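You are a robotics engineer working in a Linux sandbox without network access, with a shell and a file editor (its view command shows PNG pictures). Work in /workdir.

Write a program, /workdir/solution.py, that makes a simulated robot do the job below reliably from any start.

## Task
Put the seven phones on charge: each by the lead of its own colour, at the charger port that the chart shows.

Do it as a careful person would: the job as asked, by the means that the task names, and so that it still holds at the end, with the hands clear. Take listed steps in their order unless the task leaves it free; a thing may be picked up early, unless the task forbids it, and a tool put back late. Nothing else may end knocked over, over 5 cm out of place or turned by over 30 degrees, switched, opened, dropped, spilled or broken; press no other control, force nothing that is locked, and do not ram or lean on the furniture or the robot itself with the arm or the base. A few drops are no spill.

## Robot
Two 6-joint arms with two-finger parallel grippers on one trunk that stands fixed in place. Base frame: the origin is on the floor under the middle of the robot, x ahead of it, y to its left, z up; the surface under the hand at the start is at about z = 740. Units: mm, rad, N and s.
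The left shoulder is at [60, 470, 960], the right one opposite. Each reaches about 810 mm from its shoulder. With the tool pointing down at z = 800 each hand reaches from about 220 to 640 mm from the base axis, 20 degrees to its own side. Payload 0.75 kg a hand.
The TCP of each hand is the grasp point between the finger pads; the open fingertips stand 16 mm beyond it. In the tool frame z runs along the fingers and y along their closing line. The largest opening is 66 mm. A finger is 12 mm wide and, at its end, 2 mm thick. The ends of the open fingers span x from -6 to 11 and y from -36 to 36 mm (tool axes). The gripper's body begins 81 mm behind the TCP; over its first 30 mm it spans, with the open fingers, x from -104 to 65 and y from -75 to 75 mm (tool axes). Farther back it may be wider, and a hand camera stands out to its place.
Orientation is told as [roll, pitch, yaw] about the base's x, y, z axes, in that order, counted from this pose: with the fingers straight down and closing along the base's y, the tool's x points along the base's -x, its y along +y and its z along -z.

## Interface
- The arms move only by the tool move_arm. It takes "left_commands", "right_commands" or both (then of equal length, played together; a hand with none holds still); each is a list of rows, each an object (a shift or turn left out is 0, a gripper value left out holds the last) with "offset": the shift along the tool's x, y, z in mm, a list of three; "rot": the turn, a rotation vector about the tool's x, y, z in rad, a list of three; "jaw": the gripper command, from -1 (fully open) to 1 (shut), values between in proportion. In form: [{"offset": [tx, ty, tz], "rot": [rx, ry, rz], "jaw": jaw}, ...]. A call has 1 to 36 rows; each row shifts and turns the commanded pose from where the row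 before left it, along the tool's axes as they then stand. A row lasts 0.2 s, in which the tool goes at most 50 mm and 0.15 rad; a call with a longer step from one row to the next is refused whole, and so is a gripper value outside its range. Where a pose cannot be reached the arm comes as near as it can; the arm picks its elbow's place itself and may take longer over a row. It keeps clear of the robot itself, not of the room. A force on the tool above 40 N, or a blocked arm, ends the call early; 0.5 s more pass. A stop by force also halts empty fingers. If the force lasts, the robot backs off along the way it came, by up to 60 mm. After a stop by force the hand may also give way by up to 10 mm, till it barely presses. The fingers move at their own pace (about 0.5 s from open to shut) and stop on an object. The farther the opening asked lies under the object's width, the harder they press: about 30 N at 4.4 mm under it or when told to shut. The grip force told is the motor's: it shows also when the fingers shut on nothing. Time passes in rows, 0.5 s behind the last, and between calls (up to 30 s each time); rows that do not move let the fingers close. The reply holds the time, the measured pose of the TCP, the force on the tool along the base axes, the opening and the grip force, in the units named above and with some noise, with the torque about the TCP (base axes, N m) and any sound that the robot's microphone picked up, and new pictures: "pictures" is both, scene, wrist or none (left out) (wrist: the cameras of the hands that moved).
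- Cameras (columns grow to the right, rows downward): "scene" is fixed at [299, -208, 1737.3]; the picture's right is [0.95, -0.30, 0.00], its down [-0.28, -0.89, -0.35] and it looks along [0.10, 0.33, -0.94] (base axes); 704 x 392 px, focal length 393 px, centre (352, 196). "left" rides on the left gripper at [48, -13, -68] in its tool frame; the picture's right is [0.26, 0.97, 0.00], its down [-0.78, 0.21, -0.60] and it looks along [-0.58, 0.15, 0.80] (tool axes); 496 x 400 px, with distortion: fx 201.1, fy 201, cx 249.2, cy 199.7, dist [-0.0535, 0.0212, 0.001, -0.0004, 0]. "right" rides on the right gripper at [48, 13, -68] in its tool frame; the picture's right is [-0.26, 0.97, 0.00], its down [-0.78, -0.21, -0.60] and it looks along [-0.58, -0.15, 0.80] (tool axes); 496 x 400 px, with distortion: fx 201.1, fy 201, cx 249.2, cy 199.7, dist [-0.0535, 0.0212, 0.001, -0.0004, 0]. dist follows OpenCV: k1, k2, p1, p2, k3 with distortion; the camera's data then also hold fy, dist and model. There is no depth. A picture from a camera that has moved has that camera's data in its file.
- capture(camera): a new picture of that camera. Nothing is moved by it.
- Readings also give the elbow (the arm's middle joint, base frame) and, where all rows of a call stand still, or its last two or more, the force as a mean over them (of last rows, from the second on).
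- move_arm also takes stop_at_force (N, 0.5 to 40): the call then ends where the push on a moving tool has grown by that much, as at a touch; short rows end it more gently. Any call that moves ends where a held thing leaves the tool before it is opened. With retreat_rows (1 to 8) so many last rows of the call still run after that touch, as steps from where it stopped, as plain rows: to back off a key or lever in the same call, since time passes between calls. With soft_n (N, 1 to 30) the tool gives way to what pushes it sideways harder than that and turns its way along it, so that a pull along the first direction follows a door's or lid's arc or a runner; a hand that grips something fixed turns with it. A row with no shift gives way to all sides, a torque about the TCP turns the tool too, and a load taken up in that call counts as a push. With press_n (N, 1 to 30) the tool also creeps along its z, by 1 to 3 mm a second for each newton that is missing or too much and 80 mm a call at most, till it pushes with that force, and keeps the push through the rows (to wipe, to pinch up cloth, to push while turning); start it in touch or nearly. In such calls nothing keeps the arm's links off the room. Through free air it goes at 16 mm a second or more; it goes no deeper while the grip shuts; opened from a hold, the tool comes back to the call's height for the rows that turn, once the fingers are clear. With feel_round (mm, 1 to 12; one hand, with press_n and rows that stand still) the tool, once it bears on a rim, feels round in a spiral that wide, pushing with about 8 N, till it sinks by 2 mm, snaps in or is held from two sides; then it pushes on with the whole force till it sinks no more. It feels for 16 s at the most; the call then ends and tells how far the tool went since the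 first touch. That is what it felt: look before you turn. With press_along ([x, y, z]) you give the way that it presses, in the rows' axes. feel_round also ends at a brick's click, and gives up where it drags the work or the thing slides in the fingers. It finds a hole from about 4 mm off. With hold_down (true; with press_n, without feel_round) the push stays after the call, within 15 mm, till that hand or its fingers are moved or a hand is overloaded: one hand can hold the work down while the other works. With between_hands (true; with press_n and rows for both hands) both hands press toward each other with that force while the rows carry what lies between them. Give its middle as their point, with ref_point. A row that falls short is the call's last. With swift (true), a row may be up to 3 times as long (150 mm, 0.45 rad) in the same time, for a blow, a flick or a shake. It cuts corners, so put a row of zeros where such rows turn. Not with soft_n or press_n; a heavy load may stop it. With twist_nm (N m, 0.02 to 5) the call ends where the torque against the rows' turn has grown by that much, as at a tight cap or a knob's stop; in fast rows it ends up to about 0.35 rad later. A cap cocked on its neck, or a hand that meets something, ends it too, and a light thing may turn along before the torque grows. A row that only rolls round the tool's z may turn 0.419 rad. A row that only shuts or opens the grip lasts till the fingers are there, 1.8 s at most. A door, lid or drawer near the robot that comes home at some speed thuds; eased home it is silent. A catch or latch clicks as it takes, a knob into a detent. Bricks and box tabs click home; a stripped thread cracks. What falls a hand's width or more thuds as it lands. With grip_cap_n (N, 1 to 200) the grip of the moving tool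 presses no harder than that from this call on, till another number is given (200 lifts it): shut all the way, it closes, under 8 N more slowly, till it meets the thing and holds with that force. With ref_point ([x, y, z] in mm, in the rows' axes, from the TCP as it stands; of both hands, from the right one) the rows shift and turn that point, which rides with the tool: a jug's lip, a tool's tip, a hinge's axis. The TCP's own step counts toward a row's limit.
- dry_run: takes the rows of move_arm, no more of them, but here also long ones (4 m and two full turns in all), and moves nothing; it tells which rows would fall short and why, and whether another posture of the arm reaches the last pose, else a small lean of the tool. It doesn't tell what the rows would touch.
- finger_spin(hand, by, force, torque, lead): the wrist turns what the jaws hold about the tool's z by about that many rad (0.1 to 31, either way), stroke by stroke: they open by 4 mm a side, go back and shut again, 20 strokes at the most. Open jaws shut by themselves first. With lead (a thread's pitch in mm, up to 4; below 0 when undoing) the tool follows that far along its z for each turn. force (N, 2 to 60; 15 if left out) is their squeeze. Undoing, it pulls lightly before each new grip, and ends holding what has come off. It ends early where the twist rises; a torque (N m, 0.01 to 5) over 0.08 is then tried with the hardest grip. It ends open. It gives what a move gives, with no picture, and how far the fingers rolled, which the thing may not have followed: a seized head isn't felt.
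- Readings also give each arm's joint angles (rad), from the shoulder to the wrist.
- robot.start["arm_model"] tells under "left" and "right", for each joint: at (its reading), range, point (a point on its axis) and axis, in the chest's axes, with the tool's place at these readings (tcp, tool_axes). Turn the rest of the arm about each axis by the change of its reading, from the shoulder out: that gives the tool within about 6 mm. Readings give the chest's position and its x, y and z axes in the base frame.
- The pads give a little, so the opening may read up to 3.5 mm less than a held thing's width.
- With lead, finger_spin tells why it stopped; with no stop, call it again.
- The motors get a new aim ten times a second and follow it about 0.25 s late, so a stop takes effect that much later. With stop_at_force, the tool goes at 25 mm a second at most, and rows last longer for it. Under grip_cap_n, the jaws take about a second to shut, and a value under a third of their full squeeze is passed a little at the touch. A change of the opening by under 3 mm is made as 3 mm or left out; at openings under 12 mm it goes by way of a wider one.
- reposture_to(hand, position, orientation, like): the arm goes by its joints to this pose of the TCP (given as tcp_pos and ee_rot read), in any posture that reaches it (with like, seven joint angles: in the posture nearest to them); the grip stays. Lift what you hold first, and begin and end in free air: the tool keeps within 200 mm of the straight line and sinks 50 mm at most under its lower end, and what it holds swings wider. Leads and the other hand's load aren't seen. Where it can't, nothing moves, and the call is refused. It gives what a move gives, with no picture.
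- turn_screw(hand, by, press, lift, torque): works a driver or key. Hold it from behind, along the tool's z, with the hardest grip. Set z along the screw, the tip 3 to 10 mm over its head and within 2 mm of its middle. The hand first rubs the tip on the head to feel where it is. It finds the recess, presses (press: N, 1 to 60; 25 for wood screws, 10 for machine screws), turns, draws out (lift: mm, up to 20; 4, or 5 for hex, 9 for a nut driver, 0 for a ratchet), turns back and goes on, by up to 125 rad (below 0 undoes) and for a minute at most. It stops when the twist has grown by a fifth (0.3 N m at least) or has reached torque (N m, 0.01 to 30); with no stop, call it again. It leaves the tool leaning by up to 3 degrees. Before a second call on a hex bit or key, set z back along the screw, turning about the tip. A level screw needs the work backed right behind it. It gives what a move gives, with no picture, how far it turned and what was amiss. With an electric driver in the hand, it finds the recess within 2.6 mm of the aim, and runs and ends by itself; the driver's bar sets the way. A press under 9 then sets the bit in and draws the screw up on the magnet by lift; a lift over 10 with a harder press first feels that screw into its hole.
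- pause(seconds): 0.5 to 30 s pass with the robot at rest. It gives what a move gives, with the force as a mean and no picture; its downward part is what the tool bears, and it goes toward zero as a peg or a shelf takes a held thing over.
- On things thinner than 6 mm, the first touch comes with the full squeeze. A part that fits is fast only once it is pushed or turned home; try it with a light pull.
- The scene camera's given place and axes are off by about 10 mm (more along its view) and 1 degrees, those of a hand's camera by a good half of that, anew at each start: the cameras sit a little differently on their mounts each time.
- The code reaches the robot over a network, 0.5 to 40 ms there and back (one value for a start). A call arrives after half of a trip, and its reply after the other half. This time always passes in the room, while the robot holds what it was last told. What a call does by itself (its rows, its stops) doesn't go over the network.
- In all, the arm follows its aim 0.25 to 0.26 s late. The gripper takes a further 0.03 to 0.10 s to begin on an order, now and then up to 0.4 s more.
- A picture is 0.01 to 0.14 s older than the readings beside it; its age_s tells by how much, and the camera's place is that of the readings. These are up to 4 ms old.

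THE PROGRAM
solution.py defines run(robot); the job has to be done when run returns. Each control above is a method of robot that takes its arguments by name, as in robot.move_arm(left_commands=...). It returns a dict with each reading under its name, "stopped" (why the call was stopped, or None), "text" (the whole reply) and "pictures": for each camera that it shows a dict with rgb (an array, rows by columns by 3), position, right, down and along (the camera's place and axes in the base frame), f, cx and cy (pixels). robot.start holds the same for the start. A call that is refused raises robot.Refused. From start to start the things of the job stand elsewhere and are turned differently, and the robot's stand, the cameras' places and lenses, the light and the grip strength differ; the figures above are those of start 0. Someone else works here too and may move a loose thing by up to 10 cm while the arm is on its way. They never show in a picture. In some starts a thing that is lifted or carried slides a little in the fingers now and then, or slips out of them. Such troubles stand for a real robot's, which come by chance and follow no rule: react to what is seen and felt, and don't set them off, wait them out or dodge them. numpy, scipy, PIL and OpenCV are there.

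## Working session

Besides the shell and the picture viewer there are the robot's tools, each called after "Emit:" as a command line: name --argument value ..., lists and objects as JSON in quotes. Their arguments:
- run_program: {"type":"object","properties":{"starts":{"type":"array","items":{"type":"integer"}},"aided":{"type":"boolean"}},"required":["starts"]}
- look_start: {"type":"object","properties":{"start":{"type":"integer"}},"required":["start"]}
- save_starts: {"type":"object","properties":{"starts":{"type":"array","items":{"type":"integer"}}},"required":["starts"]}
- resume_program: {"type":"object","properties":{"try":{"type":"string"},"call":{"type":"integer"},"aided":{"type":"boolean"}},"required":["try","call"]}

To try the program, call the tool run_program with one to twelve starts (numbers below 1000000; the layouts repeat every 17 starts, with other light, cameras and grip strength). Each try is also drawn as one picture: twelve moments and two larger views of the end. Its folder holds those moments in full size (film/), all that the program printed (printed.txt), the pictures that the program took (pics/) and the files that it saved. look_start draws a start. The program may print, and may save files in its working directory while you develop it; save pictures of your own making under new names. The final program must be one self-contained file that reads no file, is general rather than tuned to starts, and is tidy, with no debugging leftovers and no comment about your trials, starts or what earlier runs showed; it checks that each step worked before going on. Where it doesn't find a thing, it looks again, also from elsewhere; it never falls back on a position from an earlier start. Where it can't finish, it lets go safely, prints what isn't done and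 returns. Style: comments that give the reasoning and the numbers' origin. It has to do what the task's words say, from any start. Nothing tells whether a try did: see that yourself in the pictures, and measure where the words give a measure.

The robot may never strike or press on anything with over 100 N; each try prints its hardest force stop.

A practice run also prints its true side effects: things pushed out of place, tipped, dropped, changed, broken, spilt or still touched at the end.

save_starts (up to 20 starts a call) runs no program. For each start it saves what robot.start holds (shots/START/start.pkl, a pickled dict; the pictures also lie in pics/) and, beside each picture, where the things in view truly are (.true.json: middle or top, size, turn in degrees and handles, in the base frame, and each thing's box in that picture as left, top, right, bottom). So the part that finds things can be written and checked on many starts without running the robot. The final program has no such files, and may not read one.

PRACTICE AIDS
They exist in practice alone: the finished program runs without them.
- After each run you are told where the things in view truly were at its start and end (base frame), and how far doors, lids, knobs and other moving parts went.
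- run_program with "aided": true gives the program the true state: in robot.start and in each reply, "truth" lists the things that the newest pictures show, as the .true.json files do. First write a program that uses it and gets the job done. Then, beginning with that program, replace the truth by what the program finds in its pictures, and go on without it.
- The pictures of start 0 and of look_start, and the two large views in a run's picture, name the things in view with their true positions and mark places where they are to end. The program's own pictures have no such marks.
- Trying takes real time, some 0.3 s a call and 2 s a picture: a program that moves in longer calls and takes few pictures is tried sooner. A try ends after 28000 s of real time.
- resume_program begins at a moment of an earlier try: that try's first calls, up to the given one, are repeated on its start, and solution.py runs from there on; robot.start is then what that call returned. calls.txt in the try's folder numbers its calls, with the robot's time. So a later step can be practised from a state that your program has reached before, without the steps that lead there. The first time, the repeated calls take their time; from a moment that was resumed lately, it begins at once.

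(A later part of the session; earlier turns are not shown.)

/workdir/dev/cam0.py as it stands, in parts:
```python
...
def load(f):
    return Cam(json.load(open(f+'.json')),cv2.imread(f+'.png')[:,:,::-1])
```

View /workdir/v/a.png

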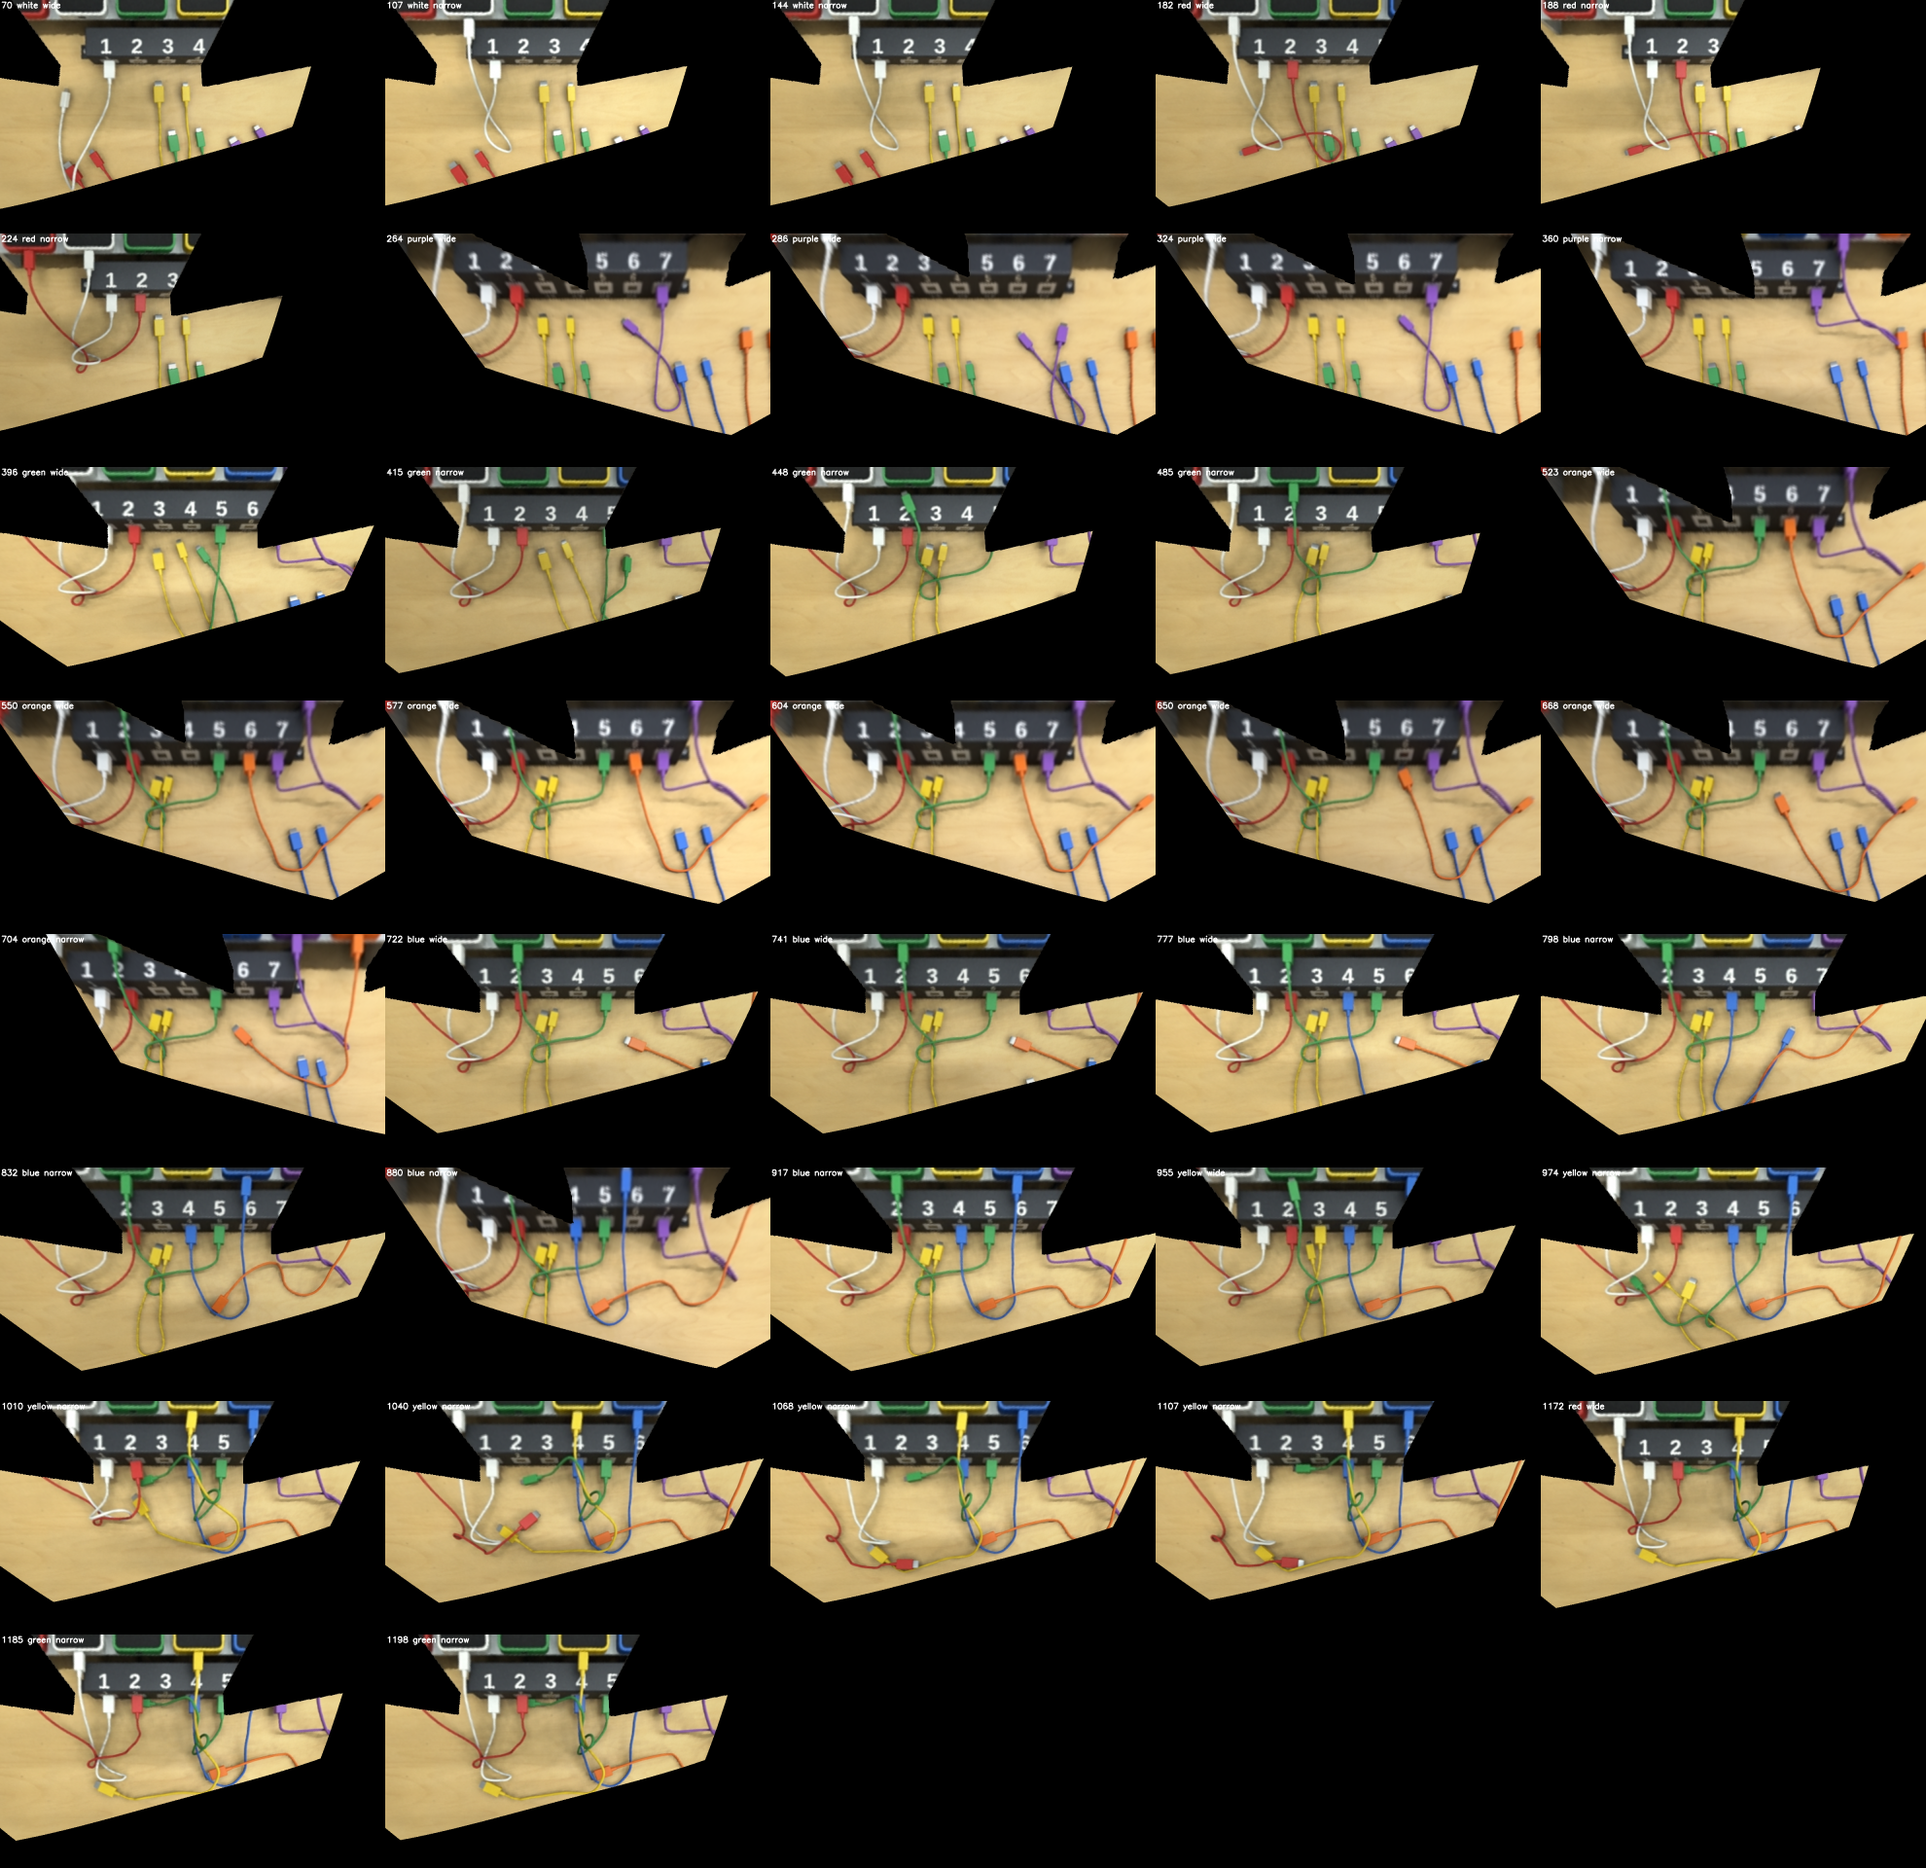

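```bash
cd /workdir; grep -h " sitting " runs/019_start8/notes.txt runs/019_start3/notes.txt | awk '{ $2=""; print }' | sed 's/  */ /g' | cut -c1-130 | awk '$4>0.45' | head -90
```

```text
#69 white wide 0.84 [-0.98 0.2 -0.05 0.01 3.2 -0.18] ([501.0, 228.0, 760.0] -90.00 90)
#106 white narrow 1.00 [-4.09 -0.14 0.2 0.31 1.54 0.1 ] ([546.0, 258.0, 796.0] 90.00 89)
#108 white narrow 1.00 [-4.08 -0.16 0.24 0.25 1.31 -0.01] ([546.0, 258.0, 796.0] 90.00 89)
#143 white narrow 1.00 [-0.37 0.28 -0.04 -0.42 1.85 0.12] ([550.0, 258.0, 795.0] 90.00 91)
#181 red wide 0.87 [-0.64 0.12 0.66 0.01 1.32 -0.31] ([500.0, 182.0, 760.0] -90.00 90)
#223 red narrow 1.00 [-0.63 -0.23 -0.05 0.32 1.75 1.25] ([550.0, 341.0, 796.0] -88.00 87)
#322 purple wide 0.49 [-0.67 0.4 0.83 0.1 2.29 0.49] None
#323 purple wide 0.73 [-0.22 -0.01 -0.08 -0.22 1.75 -0.47] None
#359 purple narrow 0.91 [-0.94 0.16 0.26 -0.48 2.42 0.38] None
#395 green wide 0.98 [-0.74 -0.1 0.18 -0.41 1.87 -1.87] ([500.0, 44.0, 760.0] -91.00 89)
#484 green narrow 0.93 [-0.36 0.24 0.05 -0.15 1.46 -0.14] ([550.0, 174.0, 795.0] -90.00 90)
#703 orange narrow 0.84 [ 0.11 0.06 -0.27 -0.58 -1.37 -0.71] None
#776 blue wide 0.79 [ 0.02 -0.15 -0.02 0.58 -2.08 -0.55] ([500.0, 90.0, 760.0] -90.00 90)
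#916 blue narrow 0.96 [-1.73 0.22 0.33 -0.12 1.55 -2.61] ([550.0, 6.0, 795.0] -93.00 90)
#954 yellow wide 0.96 [-0.83 0.17 0.07 -0.1 3.41 -0.14] ([500.0, 136.0, 760.0] -90.00 90)
#1106 yellow narrow 1.00 [-0.73 -0. 0.24 0.23 3.66 0.05] ([550.0, 90.0, 796.0] -90.00 89)
#1109 orange narrow 0.93 [-0.19 -0.19 -0.28 -0.87 -1.16 2.25] None
#1110 purple narrow 0.91 [-1.35 0.17 0.54 0.37 1.45 0.33] None
#1111 purple wide 0.63 [-0.96 0.14 0.95 0.2 2.54 2.37] None
#1112 blue narrow 0.96 [-2.51 0.14 0.58 -0.78 1.44 -1.49] ([550.0, 6.0, 795.0] -92.00 92)
#1114 green wide 0.94 [-1.15 0.07 -0. 0.17 1.47 -1.63] ([500.0, 44.0, 760.0] -91.00 92)
#1115 yellow narrow 1.00 [-0.81 -0.03 0.33 0.01 3.33 -0.03] ([550.0, 90.0, 796.0] -90.00 89)
#1116 blue wide 0.70 [-0.19 -0.24 0.21 0.4 1.13 -0.8 ] ([500.0, 90.0, 760.0] -90.00 90)
#1117 blue wide 0.47 [ 0.21 -0.9 0.09 0.16 0.3 -0.13] ([500.0, 90.0, 760.0] -90.00 90)
#1118 blue wide 0.90 [-0.64 -0.07 0.14 -0.41 0.47 -0.18] ([500.0, 90.0, 760.0] -90.00 90)
#1128 white wide 0.83 [-1.02 0.24 0.48 -0.56 -0.99 0.12] ([501.0, 228.0, 760.0] -90.00 91)
#1129 white narrow 0.99 [-0.41 0.31 0.08 -0.67 2.35 -0.45] ([550.0, 258.0, 795.0] 89.00 90)
#1130 red narrow 0.97 [-1.1 -0.27 0.02 0.06 0.36 2.92] ([550.0, 341.0, 795.0] -87.00 91)
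#1171 red wide 0.81 [-0.59 -0.04 0.56 -0.07 1.67 -0.54] ([500.0, 182.0, 760.0] -90.00 90)
#1533 orange wide 0.90 [-0.38 0.15 0.29 -0.27 0.65 0.07] None
#1645 blue narrow 0.97 [-2.74 0.02 0.75 0.33 2.63 1.69] ([550.0, 6.0, 796.0] -88.00 90)
#1647 blue narrow 0.91 [-2.17 -0.03 0.54 0.25 3.24 1.52] ([550.0, 6.0, 796.0] -88.00 90)
#1784 yellow wide 0.91 [-0.88 -0.09 0.26 0.54 2.59 -0.61] ([500.0, 136.0, 760.0] -90.00 89)
#1787 orange narrow 0.91 [-0.27 -0.24 -0.23 -0.36 -1.2 2.58] None
#1788 purple narrow 0.94 [-1.14 0.02 0.37 0.32 1.74 0.52] None
#1789 purple wide 0.79 [-0.94 0.17 0.9 0.37 2.62 2.48] None
#1790 orange wide 0.89 [-0.42 0.21 0.2 0.52 -0.08 -0.46] None
#1792 green wide 0.94 [-1.33 -0.07 0.05 0.44 1.23 -2.36] ([500.0, 44.0, 759.0] -92.00 92)
#1793 yellow narrow 1.00 [-0.86 -0.1 0.31 0.18 0.66 0.79] ([550.0, 90.0, 795.0] -89.00 92)
#1794 blue wide 0.46 [-0.13 -0.18 -0.19 0.48 0.43 -0.7 ] ([500.0, 90.0, 760.0] -90.00 91)
#1795 blue wide 0.64 [-0.39 -0.65 -0.74 -2.57 -4.77 1.27] ([500.0, 90.0, 760.0] -90.00 91)
#1796 yellow wide 0.93 [-0.98 0.01 0.48 1.11 3.27 -0.17] ([500.0, 136.0, 760.0] -91.00 89)
#1797 red wide 0.86 [-0.6 -0.02 0.58 0.07 1.47 -0.59] ([500.0, 182.0, 760.0] -90.00 90)
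#1798 white wide 0.94 [-0.79 0.08 -0.09 -3.36 -2.58 0.93] ([500.0, 228.0, 760.0] -89.00 90)
#1799 white narrow 1.00 [-0.37 0.27 -0.01 -2.15 2.08 -1.14] ([550.0, 258.0, 796.0] 89.00 90)
#1800 red narrow 0.96 [-0.67 -0.3 -0.41 -2.18 -3.02 3.07] ([550.0, 341.0, 795.0] -87.00 91)
#1986 orange narrow 0.91 [-0.21 -0.16 -0.39 -0.54 -1.19 1.4 ] None
#1987 purple narrow 0.90 [-1.05 -0. 0.35 0.7 2.24 0.41] None
#1988 purple wide 0.52 [-0.78 0.11 0.91 -0.09 2.12 2.28] None
#1989 purple wide 0.84 [-0.59 -0.1 0.16 0.16 -0.19 1.33] None
#1990 orange wide 0.98 [-0.63 0.13 0.39 0.05 0.78 -0.76] None
#1992 green wide 0.91 [-1.32 -0.07 0.12 0.24 1.33 -1.11] ([500.0, 44.0, 760.0] -91.00 92)
#1993 yellow narrow 1.00 [-0.97 -0.13 0.36 0.11 1.47 0.94] ([550.0, 90.0, 795.0] -89.00 91)
#1994 blue wide 0.49 [-0.2 -0.12 0.09 1.72 0.35 -1.01] ([500.0, 90.0, 760.0] -90.00 91)
#1995 blue wide 0.77 [-0.36 -0.57 -0.68 -2.39 -4.59 0.37] ([500.0, 90.0, 760.0] -90.00 91)
#1999 red wide 0.69 [-0.55 0.03 0.66 0.12 1.31 -0.29] ([500.0, 182.0, 760.0] -90.00 90)
#2000 white wide 0.99 [-0.84 0.12 -0.03 -2.45 -1.46 0.88] ([500.0, 228.0, 760.0] -89.00 91)
#2001 white narrow 1.00 [-0.4 0.3 0.07 -2.09 1.26 -1.53] ([550.0, 258.0, 796.0] 89.00 90)
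#2002 red narrow 0.93 [-0.96 -0.32 -0.1 0.31 0.07 3.29] ([550.0, 341.0, 795.0] -87.00 91)
#64 red wide 0.89 [-0.53 0.01 0.58 -0.05 1.65 -0.04] ([500.0, 232.0, 760.0] -90.00 90)
#103 red narrow 0.95 [-0.6 -0.16 -0.03 0.13 0.9 -0.12] ([550.0, 392.0, 795.0] -90.00 90)
#200 purple wide 0.93 [-0.73 0.1 0.29 1.36 1.2 -1.36] ([500.0, 2.0, 760.0] -92.00 90)
#256 purple narrow 0.96 [-1. 0.1 0.32 -0.23 3.56 -0.1 ] None
#355 green wide 0.94 [-0.05 -0.23 0.02 -0.71 -1.23 -0.34] ([500.0, 94.0, 760.0] -90.00 91)
#391 green narrow 1.00 [-0.38 -0.06 -0.01 -0.28 2.8 -0.05] ([550.0, 224.0, 795.0] -90.00 90)
#447 orange wide 0.96 [-0.75 0.13 0.29 0.34 3.14 -1.04] None
#483 orange narrow 0.97 [-0.52 0.28 0.06 -0.64 3.63 -0.5 ] None
#560 blue wide 0.84 [-0.16 -0.27 0.12 0.23 -0.71 -0.51] ([500.0, 140.0, 760.0] -90.00 90)
#600 blue narrow 0.94 [-1.34 -0.15 0.58 0.13 6.41 1.1 ] ([550.0, 56.0, 797.0] -89.00 85)
#638 yellow wide 1.00 [-0.62 -0.08 0.55 0.03 2.24 0.12] ([500.0, 186.0, 760.0] -90.00 90)
#817 white wide 0.86 [-1. -0.03 -0.44 0.09 4.43 -0.18] ([500.0, 278.0, 760.0] -90.00 90)
#854 white narrow 0.98 [-0.55 -0.16 0.06 -0.01 1.55 -0.25] ([550.0, 308.0, 795.0] -90.00 90)
#857 orange narrow 0.79 [-0.6 0.38 -0.01 0.32 2.74 -1.92] None
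#861 purple wide 0.99 [-1.85 0.02 0.24 0.2 0.5 -2.65] None
#863 orange wide 0.85 [-2.04 0.49 0.57 0.83 1.52 -4.34] None
#864 blue narrow 1.00 [-1.48 -0.12 0.39 -0.35 3.34 1.04] ([550.0, 56.0, 796.0] -89.00 89)
#865 green wide 0.91 [-0.03 -0.1 -0.07 -0.27 1.74 -0.96] ([500.0, 94.0, 760.0] -91.00 90)
#866 blue wide 0.72 [-0.32 0.19 0.06 0.84 2.66 0.84] ([500.0, 140.0, 760.0] -90.00 90)
#867 yellow wide 0.90 [-0.72 -0.1 0.37 0.58 0.67 0.09] ([500.0, 186.0, 760.0] -90.00 91)
#868 green narrow 0.99 [-0.57 -0.01 0.19 0.24 3.01 0.07] ([550.0, 224.0, 795.0] -90.00 91)
#872 white wide 0.83 [-1.02 -0.03 -0.24 0.09 3.71 -0.27] ([500.0, 278.0, 760.0] -90.00 90)
#873 white narrow 1.00 [-1.33 0.54 0.1 -1.03 1.63 -9.61] ([549.0, 310.0, 795.0] -99.00 90)
#874 red narrow 0.95 [-0.54 -0.19 -0.11 0.26 1.16 1.2 ] ([550.0, 392.0, 795.0] -89.00 90)
#911 red wide 0.79 [-0.76 0.28 0.45 0.05 1.45 -0.22] ([500.0, 232.0, 760.0] -90.00 92)
#1029 orange wide 0.80 [-2.12 -0.07 0.55 -0.15 2.41 -0.39] None
#1063 orange wide 0.84 [-0.83 -0.12 0.45 0.47 2.05 -0.92] None
#1240 orange narrow 0.96 [-0.84 0.34 0.16 -0.78 3.53 -1.65] None
#1241 purple wide 0.93 [-1.89 -0.39 0.3 0.13 0.29 2.51] None
#1243 orange wide 0.87 [-0.8 -0.16 0.31 -0.42 2.73 -0.66] None
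#1244 blue narrow 1.00 [-1.97 -0.11 0.56 -0.57 1.83 3.02] ([549.0, 55.0, 795.0] -87.00 90)
```

```bash
cd /workdir; grep "=====" runs/019_start3/notes.txt | sed -n '1p;10p;20p;40p'; df -h /workdir | tail -1; free -g; du -sh runs; ls runs/019_start3 | grep -v job | head -20; du -sh runs/019_start3/*/
```

```text
#28 ===== red wide 12.84
#318 ===== green wide 37.73
#639 ===== yellow narrow 74.63
#1150 ===== yellow narrow 174.67
/dev/vda        252G  3.2G   78G   4% /
               total        used        free      shared  buff/cache   available
Mem:               3           0           3           0           0           3
Swap:              0           0           0
1.7G	runs
calls.txt
film
film.png
log.pkl
notes.txt
over
pics
printed.txt
snaps
solution.py
2.7M	runs/019_start3/film/
23M	runs/019_start3/over/
165M	runs/019_start3/pics/
28M	runs/019_start3/snaps/
```

```bash
cd /workdir; ls runs/019_start3/pics | head -8; ls runs/019_start3/pics | wc -l; head -5 runs/019_start3/calls.txt | cut -c1-200; cat runs/019_start3/pics/$(ls runs/019_start3/pics | grep json | sed -n 8p) | head -c 600; python - <<'E'
import pickle,cv2,glob,numpy as np
s,l=pickle.load(open('/workdir/runs/019_start3/log.pkl','rb'))
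ps=[(x['n'],k,p) for x in l for k,p in x['r']['pictures'].items()]
fs=sorted(glob.glob('/workdir/runs/019_start3/pics/*.png'))
print(len(ps),len(fs),[(n,k) for n,k,p in ps[:6]],fs[:9])
im=cv2.imread(fs[3])[:,:,::-1];print([abs(im.astype(int)-p['rgb']).max() for n,k,p in ps[:4]])
E
```

```text
000_left.json
000_left.png
000_right.json
000_right.png
000_scene.json
000_scene.png
002_right.json
002_right.png
1088
1 2.2 s move_arm
2 4.3 s move_arm
3 5.7 s move_arm
4 10.5 s move_arm
5 12.6 s move_arm
{"position": [411.9, -28.9, 904.6], "right": [0.2263, 0.9706, 0.0818], "down": [0.5312, -0.1934, 0.8249], "along": [0.8165, -0.1432, -0.5593], "f": 201.1, "cx": 249.2, "cy": 199.7, "fy": 201.0, "dist": [-0.0535, 0.0212, 0.001, -0.0004, 0], "model": "radial", "age_s": 0.037}541 544 [(2, 'right'), (3, 'right'), (4, 'right'), (5, 'right'), (6, 'right'), (7, 'right')] ['/workdir/runs/019_start3/pics/000_left.png', '/workdir/runs/019_start3/pics/000_right.png', '/workdir/runs/019_start3/pics/000_scene.png', '/workdir/runs/019_start3/pics/002_right.png', '/workdir/runs/019_start3/pics/003_right.png', '/workdir/runs/019_start3/pics/005_right.png', '/workdir/runs/019_start3/pics/006_right.png', '/workdir/runs/019_start3/pics/008_right.png', '/workdir/runs/019_start3/pics/009_right.png']
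[np.int64(0), np.int64(222), np.int64(221), np.int64(215)]
```

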